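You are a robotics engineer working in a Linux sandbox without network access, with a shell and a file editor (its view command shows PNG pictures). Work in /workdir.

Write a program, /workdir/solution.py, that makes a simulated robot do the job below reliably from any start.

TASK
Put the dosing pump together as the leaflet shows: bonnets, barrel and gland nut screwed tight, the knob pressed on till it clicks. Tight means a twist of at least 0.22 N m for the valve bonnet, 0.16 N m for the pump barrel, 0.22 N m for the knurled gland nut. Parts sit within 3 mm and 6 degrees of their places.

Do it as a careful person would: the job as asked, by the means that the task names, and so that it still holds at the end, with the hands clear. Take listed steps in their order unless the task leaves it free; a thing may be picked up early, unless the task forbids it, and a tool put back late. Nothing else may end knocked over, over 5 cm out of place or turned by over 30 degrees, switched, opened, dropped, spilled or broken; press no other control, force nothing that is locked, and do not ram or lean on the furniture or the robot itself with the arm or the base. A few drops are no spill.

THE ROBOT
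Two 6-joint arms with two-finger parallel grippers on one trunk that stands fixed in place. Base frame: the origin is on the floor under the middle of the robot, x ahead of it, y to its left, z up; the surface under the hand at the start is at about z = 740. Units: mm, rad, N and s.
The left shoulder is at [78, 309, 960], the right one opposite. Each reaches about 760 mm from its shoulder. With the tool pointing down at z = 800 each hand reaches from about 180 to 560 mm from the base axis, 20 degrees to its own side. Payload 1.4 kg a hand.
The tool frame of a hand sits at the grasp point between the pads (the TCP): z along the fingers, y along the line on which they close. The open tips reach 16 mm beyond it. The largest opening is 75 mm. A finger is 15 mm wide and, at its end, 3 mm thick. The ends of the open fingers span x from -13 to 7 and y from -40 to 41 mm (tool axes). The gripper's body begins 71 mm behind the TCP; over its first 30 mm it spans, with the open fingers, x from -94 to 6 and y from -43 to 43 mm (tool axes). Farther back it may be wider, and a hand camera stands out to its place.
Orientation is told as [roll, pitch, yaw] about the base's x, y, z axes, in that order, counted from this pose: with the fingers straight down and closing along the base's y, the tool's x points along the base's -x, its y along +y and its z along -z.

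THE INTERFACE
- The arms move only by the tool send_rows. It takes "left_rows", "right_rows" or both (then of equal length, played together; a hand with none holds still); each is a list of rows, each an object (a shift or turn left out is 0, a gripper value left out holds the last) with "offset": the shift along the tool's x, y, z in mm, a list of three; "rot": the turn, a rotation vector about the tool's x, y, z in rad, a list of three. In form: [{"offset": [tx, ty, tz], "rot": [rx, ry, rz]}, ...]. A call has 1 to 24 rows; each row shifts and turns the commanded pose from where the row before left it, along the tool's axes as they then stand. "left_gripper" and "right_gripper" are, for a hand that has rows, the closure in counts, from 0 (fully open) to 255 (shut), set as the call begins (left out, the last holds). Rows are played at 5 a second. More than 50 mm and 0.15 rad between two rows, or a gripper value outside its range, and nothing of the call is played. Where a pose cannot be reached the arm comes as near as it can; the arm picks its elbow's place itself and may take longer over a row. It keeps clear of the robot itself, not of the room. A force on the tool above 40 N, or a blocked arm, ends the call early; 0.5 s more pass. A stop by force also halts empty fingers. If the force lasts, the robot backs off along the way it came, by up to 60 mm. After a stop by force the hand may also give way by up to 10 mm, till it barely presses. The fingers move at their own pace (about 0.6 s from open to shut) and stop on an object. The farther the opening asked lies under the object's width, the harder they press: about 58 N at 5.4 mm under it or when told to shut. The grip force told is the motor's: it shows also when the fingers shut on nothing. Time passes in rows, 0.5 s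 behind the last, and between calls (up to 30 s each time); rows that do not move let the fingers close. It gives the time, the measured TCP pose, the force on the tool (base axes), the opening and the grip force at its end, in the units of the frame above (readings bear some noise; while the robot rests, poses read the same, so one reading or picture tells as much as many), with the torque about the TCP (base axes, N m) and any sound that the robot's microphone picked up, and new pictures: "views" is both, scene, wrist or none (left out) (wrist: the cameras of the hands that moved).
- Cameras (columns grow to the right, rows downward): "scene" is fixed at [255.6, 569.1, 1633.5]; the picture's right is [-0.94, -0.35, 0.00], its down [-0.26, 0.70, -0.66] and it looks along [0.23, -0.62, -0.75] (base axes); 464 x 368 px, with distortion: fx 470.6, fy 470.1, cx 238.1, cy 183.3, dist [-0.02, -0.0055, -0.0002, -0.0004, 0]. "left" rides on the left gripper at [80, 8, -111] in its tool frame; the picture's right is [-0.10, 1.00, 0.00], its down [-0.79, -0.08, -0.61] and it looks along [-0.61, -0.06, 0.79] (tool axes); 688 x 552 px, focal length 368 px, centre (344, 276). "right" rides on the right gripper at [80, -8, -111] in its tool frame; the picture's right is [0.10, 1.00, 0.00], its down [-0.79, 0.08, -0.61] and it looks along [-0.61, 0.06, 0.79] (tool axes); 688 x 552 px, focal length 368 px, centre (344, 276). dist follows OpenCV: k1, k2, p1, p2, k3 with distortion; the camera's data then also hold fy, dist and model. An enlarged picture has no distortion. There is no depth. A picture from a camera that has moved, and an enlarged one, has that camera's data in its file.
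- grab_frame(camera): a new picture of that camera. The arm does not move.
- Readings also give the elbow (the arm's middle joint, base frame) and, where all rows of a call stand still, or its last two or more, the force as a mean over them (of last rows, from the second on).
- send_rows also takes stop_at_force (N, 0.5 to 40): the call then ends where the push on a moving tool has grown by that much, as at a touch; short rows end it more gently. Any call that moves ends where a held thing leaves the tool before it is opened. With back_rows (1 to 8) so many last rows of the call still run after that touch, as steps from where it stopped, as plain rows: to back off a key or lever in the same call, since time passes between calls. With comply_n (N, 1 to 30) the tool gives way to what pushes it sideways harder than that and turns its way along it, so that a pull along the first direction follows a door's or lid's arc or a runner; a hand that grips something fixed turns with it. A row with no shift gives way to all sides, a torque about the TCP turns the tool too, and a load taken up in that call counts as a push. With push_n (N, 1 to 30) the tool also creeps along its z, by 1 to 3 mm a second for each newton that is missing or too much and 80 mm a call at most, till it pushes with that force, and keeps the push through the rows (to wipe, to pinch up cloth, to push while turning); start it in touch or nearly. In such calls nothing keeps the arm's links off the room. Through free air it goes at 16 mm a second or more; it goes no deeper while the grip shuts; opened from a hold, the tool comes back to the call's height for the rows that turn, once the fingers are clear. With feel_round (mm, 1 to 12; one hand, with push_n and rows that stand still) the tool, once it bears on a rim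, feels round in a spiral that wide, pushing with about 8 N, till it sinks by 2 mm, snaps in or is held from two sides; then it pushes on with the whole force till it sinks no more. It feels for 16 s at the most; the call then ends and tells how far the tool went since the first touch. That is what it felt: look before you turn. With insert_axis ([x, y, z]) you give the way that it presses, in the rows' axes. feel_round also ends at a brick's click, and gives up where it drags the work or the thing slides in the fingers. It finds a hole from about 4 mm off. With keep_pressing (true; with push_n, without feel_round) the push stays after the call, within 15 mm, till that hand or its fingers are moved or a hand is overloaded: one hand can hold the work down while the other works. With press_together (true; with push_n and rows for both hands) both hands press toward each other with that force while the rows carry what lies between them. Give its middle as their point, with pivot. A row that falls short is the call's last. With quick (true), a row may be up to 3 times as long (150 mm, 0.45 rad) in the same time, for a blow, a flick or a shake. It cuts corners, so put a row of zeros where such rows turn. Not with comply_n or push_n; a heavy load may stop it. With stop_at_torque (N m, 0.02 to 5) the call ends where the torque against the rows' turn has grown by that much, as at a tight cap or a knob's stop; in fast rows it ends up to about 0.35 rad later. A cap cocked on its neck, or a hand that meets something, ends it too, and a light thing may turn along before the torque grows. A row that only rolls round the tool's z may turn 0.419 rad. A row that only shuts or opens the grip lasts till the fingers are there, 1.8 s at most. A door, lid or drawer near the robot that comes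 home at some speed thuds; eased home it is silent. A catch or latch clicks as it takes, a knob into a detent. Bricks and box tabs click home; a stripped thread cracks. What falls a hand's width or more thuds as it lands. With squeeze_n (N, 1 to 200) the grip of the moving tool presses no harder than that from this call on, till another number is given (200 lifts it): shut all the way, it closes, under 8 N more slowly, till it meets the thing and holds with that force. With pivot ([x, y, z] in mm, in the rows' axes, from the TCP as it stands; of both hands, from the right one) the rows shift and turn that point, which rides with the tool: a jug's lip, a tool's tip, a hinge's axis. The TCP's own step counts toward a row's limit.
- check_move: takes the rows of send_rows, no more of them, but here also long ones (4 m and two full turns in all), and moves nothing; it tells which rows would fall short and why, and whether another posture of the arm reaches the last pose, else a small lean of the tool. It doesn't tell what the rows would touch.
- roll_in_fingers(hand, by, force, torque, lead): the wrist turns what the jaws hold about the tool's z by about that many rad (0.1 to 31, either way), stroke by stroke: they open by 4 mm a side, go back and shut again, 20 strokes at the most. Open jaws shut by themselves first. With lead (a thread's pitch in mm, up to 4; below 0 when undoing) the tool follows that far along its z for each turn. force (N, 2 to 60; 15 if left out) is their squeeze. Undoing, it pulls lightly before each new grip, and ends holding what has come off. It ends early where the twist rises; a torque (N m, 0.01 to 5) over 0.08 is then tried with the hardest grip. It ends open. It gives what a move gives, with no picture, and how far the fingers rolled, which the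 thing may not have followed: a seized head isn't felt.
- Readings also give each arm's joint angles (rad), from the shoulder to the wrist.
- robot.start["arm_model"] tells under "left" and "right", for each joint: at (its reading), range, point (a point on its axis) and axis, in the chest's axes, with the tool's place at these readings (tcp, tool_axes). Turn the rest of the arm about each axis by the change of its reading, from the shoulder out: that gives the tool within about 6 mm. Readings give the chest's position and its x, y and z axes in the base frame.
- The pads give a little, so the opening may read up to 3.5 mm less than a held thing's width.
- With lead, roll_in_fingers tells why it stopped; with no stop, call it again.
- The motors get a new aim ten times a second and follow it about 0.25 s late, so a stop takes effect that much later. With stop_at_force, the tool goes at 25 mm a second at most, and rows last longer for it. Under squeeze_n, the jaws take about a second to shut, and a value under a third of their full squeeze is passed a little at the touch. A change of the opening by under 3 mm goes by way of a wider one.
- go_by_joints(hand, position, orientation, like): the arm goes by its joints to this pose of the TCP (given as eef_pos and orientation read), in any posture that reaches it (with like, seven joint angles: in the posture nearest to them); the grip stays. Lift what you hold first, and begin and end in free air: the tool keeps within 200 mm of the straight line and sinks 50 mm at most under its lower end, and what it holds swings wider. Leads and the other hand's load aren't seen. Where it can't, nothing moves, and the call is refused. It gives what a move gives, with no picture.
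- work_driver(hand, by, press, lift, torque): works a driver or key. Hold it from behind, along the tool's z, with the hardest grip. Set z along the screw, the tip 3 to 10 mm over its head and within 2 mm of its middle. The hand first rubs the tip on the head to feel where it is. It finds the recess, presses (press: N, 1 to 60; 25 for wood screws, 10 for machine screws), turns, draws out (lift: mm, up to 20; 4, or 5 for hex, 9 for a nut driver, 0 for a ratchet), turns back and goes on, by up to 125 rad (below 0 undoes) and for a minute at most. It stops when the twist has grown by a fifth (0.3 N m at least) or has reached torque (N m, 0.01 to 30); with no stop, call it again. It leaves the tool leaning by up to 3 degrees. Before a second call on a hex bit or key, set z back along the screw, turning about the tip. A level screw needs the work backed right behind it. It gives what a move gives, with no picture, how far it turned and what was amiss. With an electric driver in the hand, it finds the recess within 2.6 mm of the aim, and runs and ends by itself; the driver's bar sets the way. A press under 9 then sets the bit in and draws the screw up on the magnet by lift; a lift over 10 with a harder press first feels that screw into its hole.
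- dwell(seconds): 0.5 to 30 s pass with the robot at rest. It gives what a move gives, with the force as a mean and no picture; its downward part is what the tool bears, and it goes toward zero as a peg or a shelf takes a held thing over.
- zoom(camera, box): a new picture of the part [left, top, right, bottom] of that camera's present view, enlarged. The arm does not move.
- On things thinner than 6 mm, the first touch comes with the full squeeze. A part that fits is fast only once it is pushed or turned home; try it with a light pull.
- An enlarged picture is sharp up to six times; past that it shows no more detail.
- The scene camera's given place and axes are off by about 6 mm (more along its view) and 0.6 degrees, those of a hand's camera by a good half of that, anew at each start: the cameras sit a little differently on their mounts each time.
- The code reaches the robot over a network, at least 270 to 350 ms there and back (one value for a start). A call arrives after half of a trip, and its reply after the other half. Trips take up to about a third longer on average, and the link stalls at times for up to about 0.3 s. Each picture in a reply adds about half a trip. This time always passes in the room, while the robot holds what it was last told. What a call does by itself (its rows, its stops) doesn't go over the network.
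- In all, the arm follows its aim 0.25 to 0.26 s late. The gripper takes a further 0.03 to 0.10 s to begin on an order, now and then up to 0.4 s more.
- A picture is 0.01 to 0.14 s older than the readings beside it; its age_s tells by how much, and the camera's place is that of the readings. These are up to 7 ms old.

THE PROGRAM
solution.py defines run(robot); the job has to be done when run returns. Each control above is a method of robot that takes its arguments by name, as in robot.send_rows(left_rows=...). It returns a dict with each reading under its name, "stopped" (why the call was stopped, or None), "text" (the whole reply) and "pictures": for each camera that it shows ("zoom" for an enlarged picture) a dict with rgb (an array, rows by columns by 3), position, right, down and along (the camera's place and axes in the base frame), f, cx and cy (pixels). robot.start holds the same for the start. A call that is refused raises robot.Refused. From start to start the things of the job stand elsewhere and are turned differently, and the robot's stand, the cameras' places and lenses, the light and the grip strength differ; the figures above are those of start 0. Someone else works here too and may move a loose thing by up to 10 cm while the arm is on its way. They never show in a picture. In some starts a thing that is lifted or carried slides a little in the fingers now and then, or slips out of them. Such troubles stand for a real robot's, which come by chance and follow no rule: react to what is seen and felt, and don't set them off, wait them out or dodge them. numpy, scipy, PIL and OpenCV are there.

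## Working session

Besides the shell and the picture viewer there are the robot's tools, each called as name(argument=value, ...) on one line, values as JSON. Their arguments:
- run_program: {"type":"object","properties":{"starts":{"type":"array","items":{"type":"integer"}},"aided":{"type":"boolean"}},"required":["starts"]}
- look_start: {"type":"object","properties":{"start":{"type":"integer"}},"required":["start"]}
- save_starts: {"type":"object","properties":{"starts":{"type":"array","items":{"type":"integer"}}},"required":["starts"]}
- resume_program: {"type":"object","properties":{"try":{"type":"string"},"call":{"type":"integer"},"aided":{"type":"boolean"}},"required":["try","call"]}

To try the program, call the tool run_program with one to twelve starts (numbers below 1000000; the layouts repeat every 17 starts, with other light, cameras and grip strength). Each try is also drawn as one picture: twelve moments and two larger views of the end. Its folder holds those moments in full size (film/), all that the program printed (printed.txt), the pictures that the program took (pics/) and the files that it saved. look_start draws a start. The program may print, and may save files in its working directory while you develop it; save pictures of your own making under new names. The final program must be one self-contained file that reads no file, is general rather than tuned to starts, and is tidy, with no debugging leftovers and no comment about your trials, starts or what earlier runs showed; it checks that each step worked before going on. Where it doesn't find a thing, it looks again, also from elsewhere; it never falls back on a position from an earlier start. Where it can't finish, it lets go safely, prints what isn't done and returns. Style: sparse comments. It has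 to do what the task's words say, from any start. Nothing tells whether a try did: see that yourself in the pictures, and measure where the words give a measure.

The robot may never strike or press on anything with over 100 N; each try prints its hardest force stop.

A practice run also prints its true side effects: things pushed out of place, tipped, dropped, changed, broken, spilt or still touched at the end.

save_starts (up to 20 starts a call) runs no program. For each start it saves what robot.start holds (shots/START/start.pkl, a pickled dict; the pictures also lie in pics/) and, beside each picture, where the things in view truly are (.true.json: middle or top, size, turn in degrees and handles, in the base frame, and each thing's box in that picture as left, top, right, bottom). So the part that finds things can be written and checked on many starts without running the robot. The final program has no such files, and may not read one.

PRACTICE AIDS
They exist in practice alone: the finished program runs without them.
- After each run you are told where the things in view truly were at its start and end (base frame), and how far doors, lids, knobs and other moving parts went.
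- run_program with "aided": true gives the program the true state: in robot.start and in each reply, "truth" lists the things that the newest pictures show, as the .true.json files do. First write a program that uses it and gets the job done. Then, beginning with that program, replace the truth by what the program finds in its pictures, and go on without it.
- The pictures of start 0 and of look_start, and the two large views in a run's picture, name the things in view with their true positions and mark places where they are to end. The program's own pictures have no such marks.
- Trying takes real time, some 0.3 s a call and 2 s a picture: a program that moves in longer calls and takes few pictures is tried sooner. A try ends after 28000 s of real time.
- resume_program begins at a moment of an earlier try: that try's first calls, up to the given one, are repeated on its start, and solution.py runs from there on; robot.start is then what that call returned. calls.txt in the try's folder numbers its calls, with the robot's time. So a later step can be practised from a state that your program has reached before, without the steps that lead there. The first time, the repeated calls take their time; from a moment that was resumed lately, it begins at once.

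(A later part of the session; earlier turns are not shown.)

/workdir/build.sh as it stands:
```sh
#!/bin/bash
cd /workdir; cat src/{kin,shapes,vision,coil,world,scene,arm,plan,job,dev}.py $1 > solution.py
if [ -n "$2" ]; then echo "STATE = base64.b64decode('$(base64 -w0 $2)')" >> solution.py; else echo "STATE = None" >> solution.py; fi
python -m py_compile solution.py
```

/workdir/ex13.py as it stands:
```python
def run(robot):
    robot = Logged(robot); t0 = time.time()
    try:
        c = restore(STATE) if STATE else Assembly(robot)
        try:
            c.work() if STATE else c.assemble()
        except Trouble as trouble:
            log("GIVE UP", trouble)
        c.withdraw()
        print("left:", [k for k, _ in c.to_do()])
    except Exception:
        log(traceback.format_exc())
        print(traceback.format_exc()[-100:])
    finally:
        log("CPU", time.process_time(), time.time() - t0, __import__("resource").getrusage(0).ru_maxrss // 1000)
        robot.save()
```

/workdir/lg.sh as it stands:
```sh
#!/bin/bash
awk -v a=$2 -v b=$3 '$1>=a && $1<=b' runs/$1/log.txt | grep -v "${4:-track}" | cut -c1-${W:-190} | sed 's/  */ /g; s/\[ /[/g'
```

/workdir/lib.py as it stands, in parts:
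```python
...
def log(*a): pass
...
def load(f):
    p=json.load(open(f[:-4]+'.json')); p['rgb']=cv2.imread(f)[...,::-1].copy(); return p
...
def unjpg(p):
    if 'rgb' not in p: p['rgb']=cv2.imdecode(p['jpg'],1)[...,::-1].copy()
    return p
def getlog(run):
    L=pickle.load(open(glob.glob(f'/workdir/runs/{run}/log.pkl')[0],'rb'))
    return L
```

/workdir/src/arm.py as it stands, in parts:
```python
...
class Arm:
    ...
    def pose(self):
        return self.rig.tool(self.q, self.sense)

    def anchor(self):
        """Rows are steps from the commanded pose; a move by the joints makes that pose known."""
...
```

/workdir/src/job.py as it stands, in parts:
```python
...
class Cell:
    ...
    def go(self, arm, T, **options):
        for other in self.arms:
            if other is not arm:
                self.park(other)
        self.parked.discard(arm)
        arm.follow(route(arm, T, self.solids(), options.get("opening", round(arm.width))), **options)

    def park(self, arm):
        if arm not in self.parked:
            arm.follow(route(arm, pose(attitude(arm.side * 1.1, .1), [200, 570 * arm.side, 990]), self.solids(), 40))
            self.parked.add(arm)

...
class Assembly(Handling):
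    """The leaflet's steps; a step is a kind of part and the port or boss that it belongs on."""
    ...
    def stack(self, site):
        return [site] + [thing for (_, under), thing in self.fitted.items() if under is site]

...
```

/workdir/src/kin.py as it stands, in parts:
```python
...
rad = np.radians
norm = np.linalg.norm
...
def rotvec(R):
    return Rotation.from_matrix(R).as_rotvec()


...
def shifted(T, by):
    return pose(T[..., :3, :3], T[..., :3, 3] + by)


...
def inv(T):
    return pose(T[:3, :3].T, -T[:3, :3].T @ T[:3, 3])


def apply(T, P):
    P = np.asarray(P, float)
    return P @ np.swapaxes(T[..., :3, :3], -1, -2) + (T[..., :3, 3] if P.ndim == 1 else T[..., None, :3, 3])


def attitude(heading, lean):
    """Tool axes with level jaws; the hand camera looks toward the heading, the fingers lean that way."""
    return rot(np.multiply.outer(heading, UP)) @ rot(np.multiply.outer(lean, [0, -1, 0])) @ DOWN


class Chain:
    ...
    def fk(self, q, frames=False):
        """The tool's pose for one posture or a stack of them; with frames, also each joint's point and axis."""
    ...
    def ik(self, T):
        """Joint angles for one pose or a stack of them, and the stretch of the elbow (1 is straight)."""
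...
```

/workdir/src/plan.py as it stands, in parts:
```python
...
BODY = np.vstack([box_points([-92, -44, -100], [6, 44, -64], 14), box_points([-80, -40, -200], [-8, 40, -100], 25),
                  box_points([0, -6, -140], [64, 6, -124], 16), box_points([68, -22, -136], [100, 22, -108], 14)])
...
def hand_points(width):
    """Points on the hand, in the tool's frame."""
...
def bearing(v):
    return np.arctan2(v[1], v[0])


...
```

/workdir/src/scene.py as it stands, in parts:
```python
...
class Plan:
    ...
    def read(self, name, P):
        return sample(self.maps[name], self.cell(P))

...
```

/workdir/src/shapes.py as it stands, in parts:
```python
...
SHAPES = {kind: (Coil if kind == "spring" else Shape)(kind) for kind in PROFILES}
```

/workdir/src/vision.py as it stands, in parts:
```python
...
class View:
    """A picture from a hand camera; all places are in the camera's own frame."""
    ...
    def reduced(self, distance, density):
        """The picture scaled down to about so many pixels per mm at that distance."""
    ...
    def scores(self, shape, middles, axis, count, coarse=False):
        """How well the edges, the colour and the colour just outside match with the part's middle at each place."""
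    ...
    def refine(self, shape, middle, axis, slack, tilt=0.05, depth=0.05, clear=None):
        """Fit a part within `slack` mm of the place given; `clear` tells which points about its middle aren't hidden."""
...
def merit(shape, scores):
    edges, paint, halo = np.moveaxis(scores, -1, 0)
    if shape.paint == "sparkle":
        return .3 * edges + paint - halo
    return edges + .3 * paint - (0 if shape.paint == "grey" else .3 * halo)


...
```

View /workdir/runs/023_start6/pics/000_scene.png

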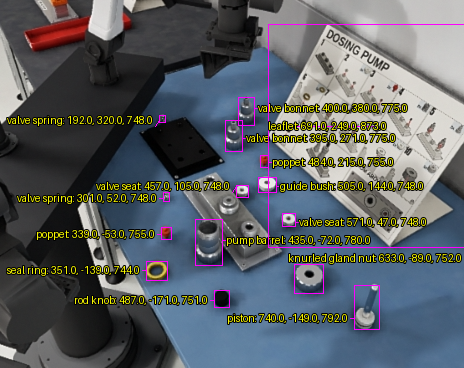

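View /workdir/runs/023_start6/pics/000_left.png

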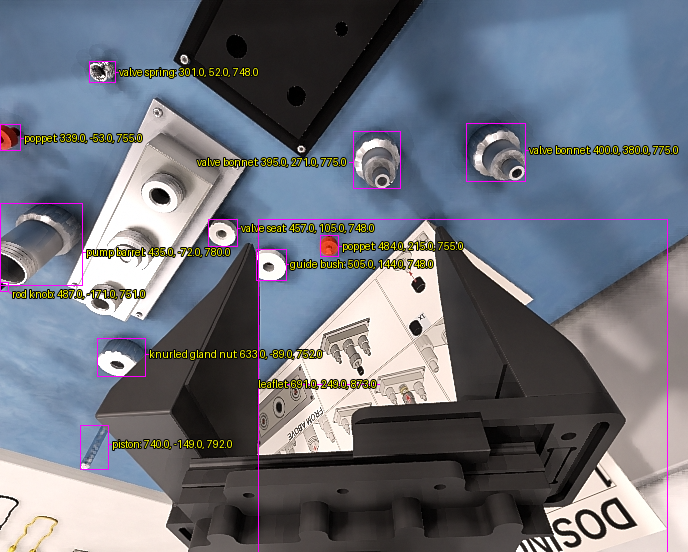

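```bash
cd /workdir && cat > ex14.py <<'E'
def run(robot):
    rng = np.random.default_rng(2); out = []
    c = Assembly(robot)
    for arm in c.arms: c.park(arm)
    loc = np.array([[0,0,10],[-44,0,-80],[-44,0,-166],[85,0,-122],[0,0,-50]]); r = np.array([2.8, 50, 21, 0, 23])
    for arm in c.arms:
        c.go(arm, pose(attitude(0, .1), [330, 300 * arm.side, 970]), still=3); arm.anchor()
        T0 = arm.command; n = 0
        while n < 600:
            p = np.array([rng.uniform(165, 340), rng.uniform(-100, 560) * arm.side, rng.uniform(745, 860)])
            T = pose(attitude(bearing(p[:2] - arm.chain.base) + rad(rng.uniform(-115, 115)), rad(rng.uniform(-40, 55))), p)
            q, s = arm.chain.ik(T)
            if s > .98 or (q < arm.chain.range[:, 0] + .03).any() or (q > arm.chain.range[:, 1] - .03).any(): continue
            Q = apply(T, loc)
            d = np.stack([Q[:, 0] - 182, np.abs(Q[:, 1]) - 443, Q[:, 2] - 865], -1)
            a = norm(np.maximum(d, 0), axis=-1) + np.minimum(d.max(-1), 0) - r
            b = norm(Q[:, :2] - arm.chain.base, axis=-1) - 78 - r
            if not -15 < min(a.min(), b.min()) < 28: continue
            rows, A = [], T0
            mid = shifted(T, [70, 0, 40]); qm, sm = arm.chain.ik(mid)
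            if sm > .98 or (qm < arm.chain.range[:, 0] + .03).any() or (qm > arm.chain.range[:, 1] - .03).any(): continue
            for B in arm.chain.fk(np.vstack([np.linspace(arm.q, qm, 5)[1:], np.linspace(qm, q, 3)[1:]])):
                S = inv(A) @ B; A = B
                rows.append({"offset": S[:3, 3].tolist(), "rot": rotvec(S[:3, :3]).tolist()})
            try:
                text = robot.check_move(**{arm.hand + "_rows": rows})["text"]
            except robot.Refused as e:
                text = "REFUSED " + str(e)
            out.append((arm.hand, q, T, text)); n += 1
        c.park(arm)
    pickle.dump((out, {k: v for k, v in robot.start.items() if k != "pictures"}), open("probe.pkl", "wb"))
    print(len(out))
E
sed -i 's/^def run(robot):/def run(robot):\n    robot = Logged(robot)/' ex14.py; ./build.sh ex14.py
```

```text
(no output)
```

run_program(starts=[6], aided=true)

```text
start 6: the program ran to its end; ended at 440 s after 1210 calls; force stops 0; side effects: none; picture: runs/024_start6/film.png
truly, at the start (base frame, mm): valve seat middle [457.0, 105.0, 748.0], turned -117.0 degrees; poppet middle [339.0, -53.0, 755.0], turned -100.0 degrees; valve spring middle [301.0, 52.0, 748.0], turned -16.0 degrees; valve seat middle [571.0, 47.0, 748.0], turned -77.0 degrees; poppet middle [484.0, 215.0, 755.0], turned 109.0 degrees; valve spring middle [192.0, 320.0, 748.0], turned 152.0 degrees; seal ring middle [351.0, -139.0, 744.0], turned 159.0 degrees; piston middle [740.0, -149.0, 792.0], turned -171.0 degrees; guide bush middle [505.0, 144.0, 748.0], turned -78.0 degrees; valve bonnet middle [400.0, 380.0, 775.0], turned -105.0 degrees; valve bonnet middle [395.0, 271.0, 775.0], turned 164.0 degrees; pump barrel middle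 [435.0, -72.0, 780.0], turned 96.0 degrees; knurled gland nut middle [633.0, -89.0, 752.0], turned 18.0 degrees; rod knob middle [487.0, -171.0, 751.0], turned 175.0 degrees; leaflet middle [691.0, 249.0, 873.0], turned -43.0 degrees
truly, at the end (base frame, mm): valve seat middle [457.0, 105.0, 748.0], turned -117.0 degrees; poppet middle [339.0, -53.0, 755.0], turned -100.0 degrees; valve spring middle [301.0, 52.0, 748.0], turned -16.0 degrees; valve seat middle [571.0, 47.0, 748.0], turned -77.0 degrees; poppet middle [484.0, 215.0, 755.0], turned 109.0 degrees; valve spring middle [192.0, 320.0, 748.0], turned 152.0 degrees; seal ring middle [351.0, -139.0, 744.0], turned 159.0 degrees; piston middle [740.0, -149.0, 792.0], turned -171.0 degrees; guide bush middle [505.0, 144.0, 748.0], turned -78.0 degrees; valve bonnet middle [400.0, 380.0, 775.0], turned -105.0 degrees; valve bonnet middle [395.0, 271.0, 775.0], turned 164.0 degrees; pump barrel middle [435.0, -72.0, 780.0], turned 96.0 degrees; knurled gland nut middle [633.0, -89.0, 752.0], turned 18.0 degrees; rod knob middle [487.0, -171.0, 751.0], turned 175.0 degrees
1200
```

```bash
cd /workdir && export OMP_NUM_THREADS=1 && cat > an15.py <<'E'
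from lib import *
from scipy.optimize import minimize
D=[]
for run in ('022_start20','024_start6'):
    out,start=pickle.load(open(f'runs/{run}/probe.pkl','rb'))
    ch={h:Chain(start['arm_model'][h],np.array(start['chest position'])) for h in ('left','right')}
    for h,q,T,t in out:
        if 'every' in t or 'body' in t and ('row 6 (' in t or 'row 5, 6 (' in t or run[2]=='2'):
            D.append((h,q,T,'body' in t,t,ch[h].base))
y=np.array([d[3] for d in D]); print(len(D),y.sum())
TT=np.array([d[2] for d in D]); base=np.array([d[5] for d in D])
def box(d): return norm(np.maximum(d,0),axis=-1)+np.minimum(d.max(-1),0)
def margins(p):
    x0,z0,y0,rc,zc=p[:5]; S=p[5:].reshape(-1,3); r=S[:,2]
    Q=apply(TT,np.c_[S[:,0],0*r,S[:,1]])
    a=box(np.stack([Q[...,0]-x0,np.abs(Q[...,1])-y0,Q[...,2]-z0],-1))-r
    b=box(np.stack([norm(Q[...,:2]-base[:,None],axis=-1)-rc,Q[...,2]-zc],-1))-r
    return np.c_[a,b]
def loss(p,s):
    M=margins(p); m=-s/2*np.log(np.exp(-M.clip(-100,200)/s*2).sum(1)); return np.log1p(np.exp(np.clip(np.where(y,m,-m)/s,-30,12))).sum()+1e-3*((p-p0)**2).sum()
p0=np.r_[175,865,443,70,1028, 0,10,10, -10,-40,30, -44,-85,57, -44,-166,35, 85,-122,10.]
p=p0
for s in (6,3,2): p=minimize(loss,p,args=(s,),method='L-BFGS-B').x
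M=margins(p); m=M.min(1); print(p[:5],p[5:].reshape(-1,3),((m<0)!=y).sum(), np.bincount(M.argmin(1)[y]))
print(np.sort(m[y])[::-1][:25]); print(np.sort(m[~y])[:25])
for i in np.flatnonzero(y&(m>4)): print(D[i][0],y[i],round(m[i]),M[i].argmin(),D[i][2][:3,3],np.degrees(D[i][1]).round(),D[i][4][75:110])
print('ok near the L6 spring')
for i in np.flatnonzero(~y): 
    t=TT[i,:3,3]
    if t[0]<205 and abs(abs(t[1])-320)<70 and t[2]<790: print(t,np.degrees(D[i][1]).round(),TT[i,:3,2],TT[i,:3,0],round(m[i]))
E
python an15.py
```

```text
1901 611
[ 162.    847.42  426.89   57.03 1010.46] [[  -0.56    9.54    9.24]
 [ -20.95  -16.48   47.03]
 [ -37.63  -67.54   71.1 ]
 [ -43.97 -166.01   34.95]
 [  90.33 -112.17   16.68]] 136 [  0 191 222   0 167   0   0  15   0  16]
[13.06 10.09  8.69  8.42  7.33  7.06  6.99  6.78  6.3   6.2   6.08  6.01  5.97  5.95  5.8   5.77  5.51  5.32  5.19  4.84  4.48  4.43  4.29  4.27  4.24]
[-14.36 -12.88 -11.92 -11.59 -10.31 -10.15  -9.09  -9.01  -8.62  -8.21  -7.66  -7.08  -6.91  -6.79  -6.54  -5.16  -4.95  -4.94  -4.93  -4.9   -4.6   -4.55  -4.47  -4.41  -4.35]
right True 4 9 [ 206.61 -169.63  880.13] [ 43. -25. 147.  36.  95.  13.] ody; short by 9.0 mm and 0.035 rad;
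right True 4 9 [ 226.64 -269.96  831.19] [ 21. -36. 166.  23. 110.  33.] ody; short by 17.0 mm and 0.052 rad
right True 9 1 [ 199.36 -438.94  859.04] [-34. -20. 149.  37. 115.  60.] ody; short by 10.0 mm and 0.052 rad
right True 4 1 [ 196.35 -102.49  839.65] [ 53.  24. 113.  57.  88.   7.] ody; short by 5.0 mm and 0.0 rad; n
right True 6 1 [ 190.62 -272.91  858.5 ] [ -9.   5. 137.  57.  81.  26.] ody; short by 9.0 mm and 0.0 rad; n
right True 6 2 [260.84  21.55 776.61] [ 65.  44.  92.  47.  95. -54.] ody; short by 6.0 mm and 0.0 rad; n
right True 4 1 [ 199.66 -163.28  845.55] [ 27.  -8. 146.  43.  85.  85.] ody; short by 6.0 mm and 0.0 rad; n
right True 6 2 [ 185.55 -471.87  817.06] [-62.   1. 143.  35.  94.  78.] ody; short by 15.0 mm and 0.0 rad; 
right True 5 2 [ 192.35 -469.49  824.43] [-54.  -1. 142.  38.  72. -89.] ody; short by 11.0 mm and 0.0 rad; 
right True 7 1 [ 189.48 -454.88  839.33] [-73.  21. 126.  55.  71.  39.] ody; short by 11.0 mm and 0.0 rad; 
right True 4 2 [206.79  33.46 803.43] [ 59.  28. 112.  39.  88. 106.] ody; short by 6.0 mm and 0.0 rad; n
right True 6 2 [ 228.86 -315.96  805.27] [  3. -10. 157.  29. 112.  79.] ody; short by 4.0 mm and 0.0 rad; n
right True 4 1 [191.24   2.82 854.61] [61. 39. 86. 68. 85. 21.] ody; short by 9.0 mm and 0.0 rad; n
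right True 7 4 [ 297.22 -266.59  833.34] [ 29.  -9. 156.  11. 133.  60.] ody; short by 4.0 mm and 0.0 rad; n
right True 7 2 [ 237.57 -320.17  833.09] [ 24.  -3. 150.  38. 108. -72.] ody; short by 4.0 mm and 0.0 rad; n
right True 6 2 [283.22 -76.79 786.07] [ 60.  27. 124.  30. 104. -86.] ody; short by 5.0 mm and 0.0 rad; n
right True 6 1 [ 192.43 -181.97  850.  ] [ 38.  17. 124.  59.  88.   6.] ody; short by 4.0 mm and 0.0 rad; n
left True 7 2 [272.76 140.33 773.6 ] [ 48.  18. 138.  24.  92. -97.] dy; short by 6.0 mm and 0.0 rad; no
left True 10 1 [211.29  52.18 842.47] [ 58.  -3. 144.   9.  87.  -5.] dy; short by 4.0 mm and 0.0 rad; no
left True 4 2 [210.03  10.06 814.26] [ 60.  22. 117.  45.  99. 112.] dy; short by 9.0 mm and 0.0 rad; no
left True 6 1 [204.53 246.19 845.92] [ 19. -25. 154.  39.  79. -44.] dy; short by 5.0 mm and 0.0 rad; no
left True 6 2 [253.58  76.08 794.63] [ 57.  25. 120.  36.  91. -57.] dy; short by 5.0 mm and 0.0 rad; no
left True 5 2 [198.85 142.73 777.64] [ 51.  44. 108.  59.  92.  -3.] dy; short by 4.0 mm and 0.0 rad; no
left True 5 4 [255.41 -27.25 765.33] [ 60.  40. 101.  45. 105. 113.] dy; short by 4.0 mm and 0.0 rad; no
left True 6 4 [234.03 466.02 831.74] [-30. -18. 166.  -5. 117.  30.] dy; short by 8.0 mm and 0.0 rad; no
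left True 4 2 [222.25 -80.23 805.37] [ 68.  32. 106.  22.  95.  14.] dy; short by 7.0 mm and 0.0 rad; no
left True 13 2 [172.44 475.78 811.44] [-78.  11. 140.  36.  77.  63.] dy; short by 4.0 mm and 0.0 rad; no
left True 4 1 [213.09 386.31 827.67] [ -0.  -8. 155.  39. 135.  97.] dy; short by 6.0 mm and 0.0 rad; no
left True 4 1 [197.58 354.62 816.9 ] [ 14.  25. 137.  49. 113. -33.] dy; short by 9.0 mm and 0.0 rad; no
left True 8 2 [211.69 449.88 762.49] [-69.  32. 132.  33.  70.  49.] dy; short by 13.0 mm and 0.0 rad; n
ok near the L6 spring
[ 192.82 -264.34  753.7 ] [ 21.  44. 124.  47.  93.  -5.] [-0.52 -0.26 -0.81] [-0.73 -0.37  0.58] 8
[192.84 335.58 767.01] [ -5.  18. 146.  28.  94. -18.] [-0.21  0.05 -0.98] [-0.95  0.23  0.22] 7
[175.99 371.67 778.28] [-16.  34. 131.  46.  99. -14.] [-0.53  0.01 -0.85] [-0.85  0.01  0.53] -7
```

```bash
cd /workdir && export OMP_NUM_THREADS=1 && cat > an16.py <<'E'
import os; os.environ['MODS']='kin shapes vision coil world scene arm plan'
exec(open('an15.py').read().split('def margins')[0])
from scipy.optimize import minimize
for w in (75,40):
  H=hand_points(w); n=len(H)-len(BODY)
  groups=[H[:n], BODY[(BODY[:,2]>=-100)&(BODY[:,0]<=6)], BODY[(BODY[:,2]<-100)&(BODY[:,0]<=-8)], BODY[BODY[:,0]>=20]]
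  G=[apply(TT,g[::2]) for g in groups]
  def margins(p):
    x0,z0,y0,rc,zc=p[:5]; out=[]
    for Q,r in zip(G,p[5:]):
        out.append(box(np.stack([Q[...,0]-x0,np.abs(Q[...,1])-y0,Q[...,2]-z0],-1)).min(1)-r)
    for Q,r in zip(G,p[5:]):
        out.append(box(np.stack([norm(Q[...,:2]-base[:,None],axis=-1)-rc,Q[...,2]-zc],-1)).min(1)-r)
    return np.array(out).T
  def loss(p,s):
    M=margins(p); m=M.min(1); return np.log1p(np.exp(np.clip(np.where(y,m,-m)/s,-30,12))).sum()+1e-3*((p-p0)**2).sum()
  p=p0=np.r_[160,850,430,57,1010,20,20,20,20.]
  for s in (4,2): p=minimize(loss,p,args=(s,),method='L-BFGS-B',options=dict(maxiter=25,eps=.05)).x
  M=margins(p); m=M.min(1); print(w,p,((m<0)!=y).sum(), np.bincount(M.argmin(1)[y]))
  print(np.sort(m[y])[::-1][:25]); print(np.sort(m[~y])[:25])
E
time python an16.py
```

```text
1901 611
75 [ 152.18  874.25  421.91   55.3  1005.38    5.39   24.98    8.23   -5.03] 216 [138 271   0 162   2  22   0  16]
[35.6  32.61 32.4  32.12 32.06 29.14 28.58 26.83 26.45 25.74 25.06 24.52 24.33 23.75 23.27 22.6  20.96 20.35 20.33 20.27 20.15 19.87 19.78 19.65 18.05]
[-24.58 -21.33 -20.58 -15.37 -14.12 -13.67 -13.1  -12.81 -12.7  -12.68 -12.35 -12.26 -12.15 -11.63 -11.1  -10.75 -10.67 -10.59 -10.07  -9.99  -9.63  -9.3   -9.17  -9.14  -8.81]
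40 [ 185.01  902.22  456.28   87.68 1037.41  -18.73   -9.67  -26.62  -35.93] 217 [147 263   0 160   1  23   0  17]
[38.73 32.44 30.36 29.95 27.14 27.08 26.37 25.43 25.28 24.53 23.48 23.09 22.32 21.96 20.33 19.5  18.75 18.57 17.71 17.23 16.72 16.49 16.29 16.21 15.9 ]
[-19.51 -18.81 -18.76 -17.91 -16.95 -15.42 -13.64 -13.   -12.82 -12.44 -11.84 -11.32 -10.78 -10.55 -10.44 -10.28  -9.81  -9.43  -9.28  -8.92  -8.85  -8.78  -8.76  -8.76  -8.58]
real	2m31.333s
user	2m21.159s
sys	0m7.389s
```

```bash
cd /workdir && python - <<'E'
import json,glob,numpy as np
for s in range(17):
    seen={}
    for f in glob.glob(f'/workdir/shots/{s}/pics/*.true.json'):
        T=json.load(open(f)); T=T if isinstance(T,list) else T.get('things',T)
        for t in T: seen[(t['name'],tuple(t['centre']))]=t
    out=[]
    for (n,c),t in seen.items():
        r=min(np.hypot(c[0]-60,c[1]-300),np.hypot(c[0]-60,c[1]+300))
        if r>660 and n!='leaflet' or s==15: out.append((n[-7:],c[:2],round(r)))
    print(s,out)
E
```

```text
0 []
1 []
2 [(' bonnet', (680.0, 16.0), 682)]
3 [('piston', (712.0, -46.0), 700), ('de bush', (681.0, 31.0), 677)]
4 [('piston', (679.0, -21.0), 679)]
5 []
6 [('piston', (740.0, -149.0), 697)]
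7 []
8 []
9 []
10 []
11 []
12 [(' bonnet', (743.0, 151.0), 699)]
13 [('poppet', (752.0, 365.0), 695)]
14 [('piston', (728.0, 278.0), 668), ('and nut', (718.0, 43.0), 706)]
15 [('ve seat', (690.0, 67.0), 672), ('poppet', (659.0, -3.0), 669), (' spring', (494.0, -43.0), 504), ('ve seat', (400.0, -149.0), 372), ('poppet', (365.0, -53.0), 392), (' spring', (476.0, -128.0), 450), ('al ring', (646.0, -187.0), 597), ('piston', (649.0, -400.0), 597), ('de bush', (752.0, -570.0), 743), (' bonnet', (505.0, 239.0), 449), (' bonnet', (357.0, -233.0), 304), (' barrel', (415.0, -517.0), 416), ('and nut', (493.0, -492.0), 474), ('od knob', (540.0, -415.0), 494)]
16 []
```

View /workdir/shots/15/pics/000_scene.png

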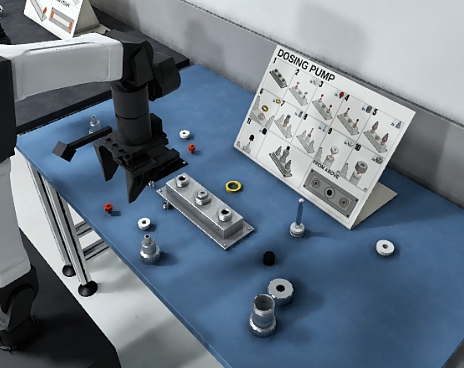

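```bash
cd /workdir && W=150 ./lg.sh 021_start18 311 318 zzz | cut -c1-150; W=150 ./lg.sh 021_start18 496 504 zzz; grep -n "FINGER =" -A3 src/vision.py
```

```text
311 track barrel 0.68 8 [-1.87 0.38 0.26]
311 track bonnet 0.78 9 [-1.95 0.58 0.78]
311 track boss 0.00 0 [2.24 2.24 0. ]
311 track ring 0.00 0 [2.23 2.23 0. ]
311 track port 0.00 0 [2.42 -1.21 0. ]
311 track poppet 0.00 0 [2.37 1.18 0. ]
311 track seat 0.00 0 [2.47 -1.23 0. ]
311 track rod 0.70 54 [6.18 1.83 -2.96]
311 sits? piston True [-5.78 5.11 -0. ] 4.34 [([482.0, 53.0, 853.0], 82.0, 5)]
311 fetch bush 0.74 inf 8
311 take bush [649.62 -225.84 746.97] 0.43 right [35. 7.17 0. ]
313 track bush 0.29 51 [-0.11 -0.66 -0.68]
314 track bush 0.21 8 [-0.36 -0.83 -1.36]
315 stray? bush 0.22 0.34 [690.32 -188.38 748.03] [-0.06 -0.05 1. ]
315 TROUBLE the bush isn't where it was
315 CHECKPOINT
316 SEARCH bush [649.62 -225.84 746.97]
318 stray? bush 0.78 1.24 [648.81 -226.51 745.37] [0.01 0. 1. ]
497 track barrel 0.66 1 [0.35 -1.21 0.89]
497 track bonnet 0.75 1 [0.17 -0.82 0.5 ]
497 track bonnet 0.55 1 [0.82 -1.23 1.03]
497 track nut 0.64 4 [0.46 -0.2 -1. ]
497 track boss 0.00 0 [0. -2.04 0. ]
497 track bush 0.27 87 [2.08 10.84 -20.99]
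497 track ring 0.00 0 [2.04 2.04 0. ]
497 track port 0.00 0 [-2.15 2.15 0. ]
497 track poppet 0.00 0 [-2.1 -1.05 0. ]
497 track seat 0.00 0 [0. 0. 0.]
497 track rod 0.61 10 [2.08 -0.33 -6.25]
497 sits? piston True [-1.03 2.97 -0.03] 1.73 [([485.0, 51.0, 854.0], 81.0, 2)]
497 fetch knob 0.38 inf 27
497 take knob [305.83 -184.07 751.44] 0.38 left [30. -63.07 0. ]
499 track knob 0.41 97 [-0.03 3.83 -11.74]
500 track knob 0.40 194 [0.1 6.09 -11.51]
500 TROUBLE the knob isn't where it was
500 CHECKPOINT
501 SEARCH knob [305.83 -184.07 751.44]
217:FINGER = np.array([(15, 6, -6, 3), (0, 7, -18, 4.6), (-20, 7, -34, 8), (-36, 7, -46, 14.5), (-52, 8, -60, 24),
218-                   (-70, 8, -70, 24)])
219-
220-
```

```bash
cd /workdir && export OMP_NUM_THREADS=1 && cat pv.py | head -20; python pv.py 021_start18 2 688 313 314 499 500
```

```text
from lib import *
L=getlog(sys.argv[1]); cols=int(sys.argv[2]); w=int(sys.argv[3]); ims=[]
crop=eval(os.environ.get('CROP','None'))
for i in map(int,sys.argv[4:]):
    for c,p in L[i][2]['pictures'].items():
        im=unjpg(p)['rgb']
        if crop and c!='zoom': im=im[crop[1]:crop[3],crop[0]:crop[2]]
        ims.append(cv2.putText(cv2.resize(im,(w,w*4//5),interpolation=cv2.INTER_AREA if im.shape[1]>w else cv2.INTER_CUBIC),str(i),(2,14),0,.5,(255,255,0)))
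sheet(ims,'v/a.png',cols)
```

View /workdir/v/a.png

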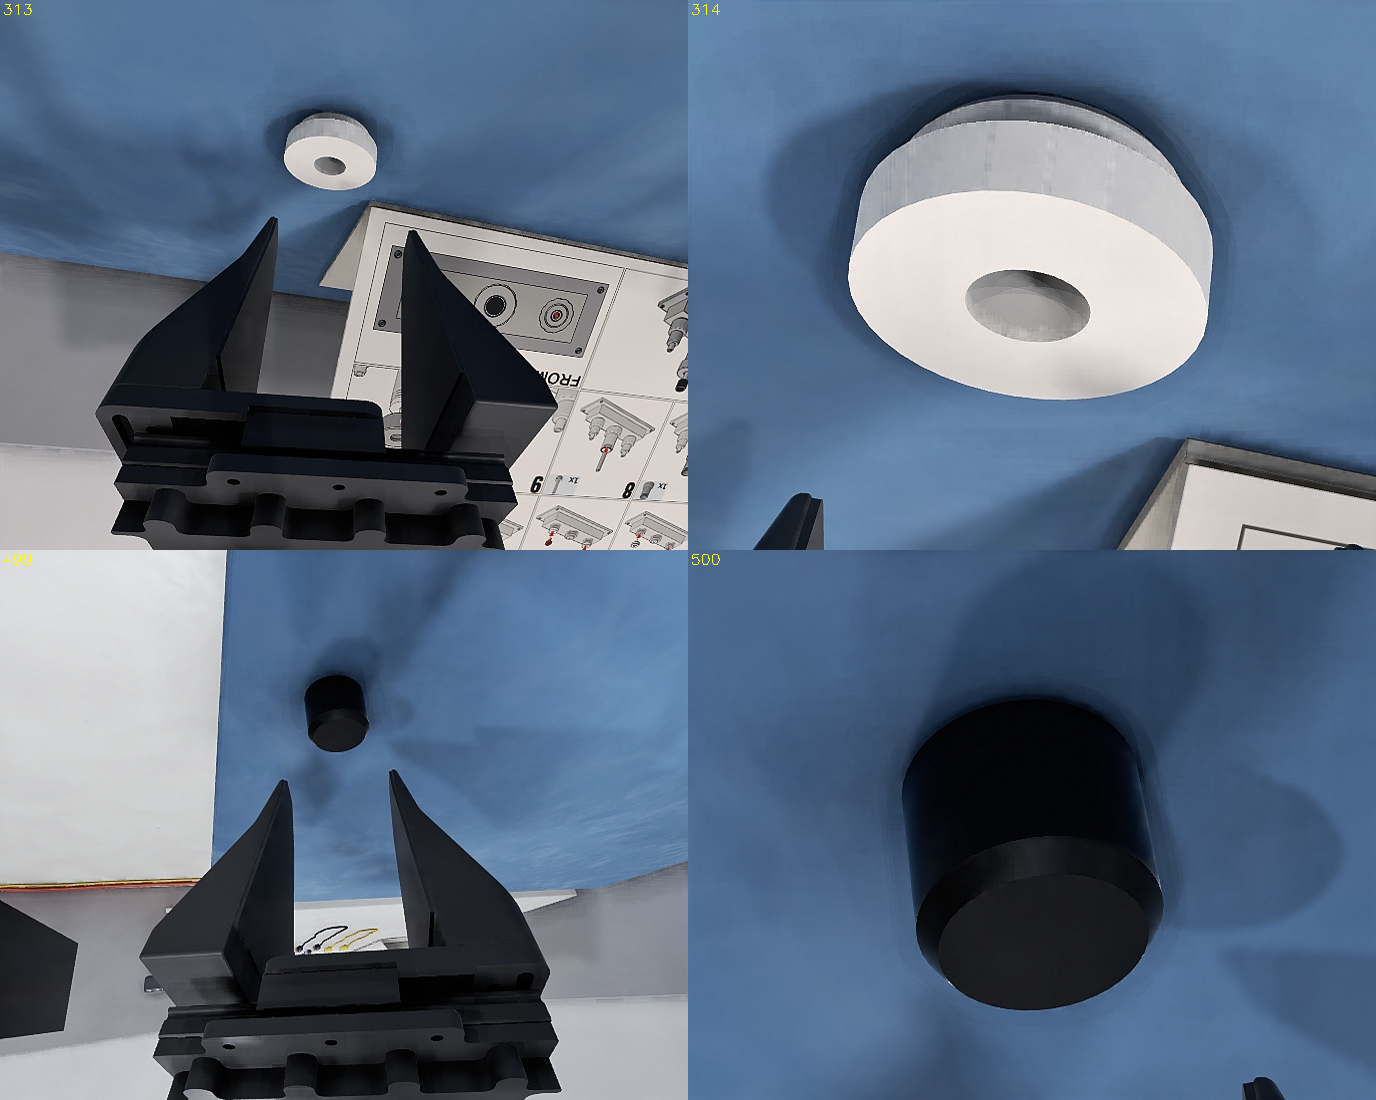

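```bash
cd /workdir && export OMP_NUM_THREADS=1 && cat > an17.py <<'E'
import os; os.environ['MODS']='kin shapes vision coil world scene arm plan job'
from lib import *
import glob
for run in sys.argv[1:]:
    L=getlog(run); D=pickle.load(open(f'runs/{run}/dumps.pkl','rb'))
    print(run)
    for d in D:
        if d['i'] in (313,314,499,500,318,323):
            print(d['i'],d['hand'],'wob',d['wobble'][:3],np.degrees(d['wobble'][3:]))
            e=L[d['i']][2]; p=list(e['pictures'].values())[0]; unjpg(p)
            view=View(p['rgb'],p['f'],np.array([p['cx'],p['cy']])-.5,np.ones(p['rgb'].shape[:2],np.uint8),d['table'])
            kind='bush' if d['i']<400 else 'knob'; C=d['C']
            for k,m,a,seen in d['things']:
                if k==kind:
                    mid=apply(inv(C),m); ax=a@C[:3,:3]; sh=SHAPES[k]; g=np.linspace(-10,10,21)
                    pl=mid+np.stack(np.meshgrid(g,g,0),-1).reshape(-1,3)
                    b=pl[merit(sh,view.reduced(mid[2],1).scores(sh,pl,ax,90)).argmax()]
                    s=view.reduced(mid[2],2).refine(sh,b,ax,2); s=view.reduced(mid[2],5).refine(sh,s.middle,ax,.4)
                    print('  ',k,seen,m,'score',round(s.score,2),'off',s.middle-mid,apply(C,s.middle)-m,[(t['centre']) for t in e.get('truth',[]) if kind in t['name']])
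E
python an17.py 021_start18
```

```text
021_start18
313 right wob [0. 0. 0.] [0. 0. 0.]
   bush False [ 649.62 -225.84  746.97] score 0.85 off [ 0.12 -3.29 -0.09] [-1.03 -0.39 -3.11] [[656.0, -216.0, 748.0]]
314 right wob [0. 0. 0.] [0. 0. 0.]
   bush False [ 649.62 -225.84  746.97] score 0.77 off [-0.14 -3.38 -0.03] [-0.95 -0.66 -3.18] [[656.0, -216.0, 748.0]]
323 right wob [ 0.24 -0.09  0.64] [-0.01 -0.05  0.  ]
   bush True [ 647.14 -226.51  746.95] score 0.84 off [-0.04 -1.03  2.64] [ 2.21  0.18 -1.76] [[656.0, -216.0, 748.0]]
499 left wob [0. 0. 0.] [0. 0. 0.]
   knob False [ 305.83 -184.07  751.44] score 0.82 off [-0.79  4.   -1.51] [-1.12 -0.65  4.15] [[312.0, -178.0, 751.0]]
500 left wob [0. 0. 0.] [0. 0. 0.]
   knob False [ 305.83 -184.07  751.44] score 0.71 off [-0.66  4.35 -3.32] [-1.58  0.79  5.22] [[312.0, -178.0, 751.0]]
```

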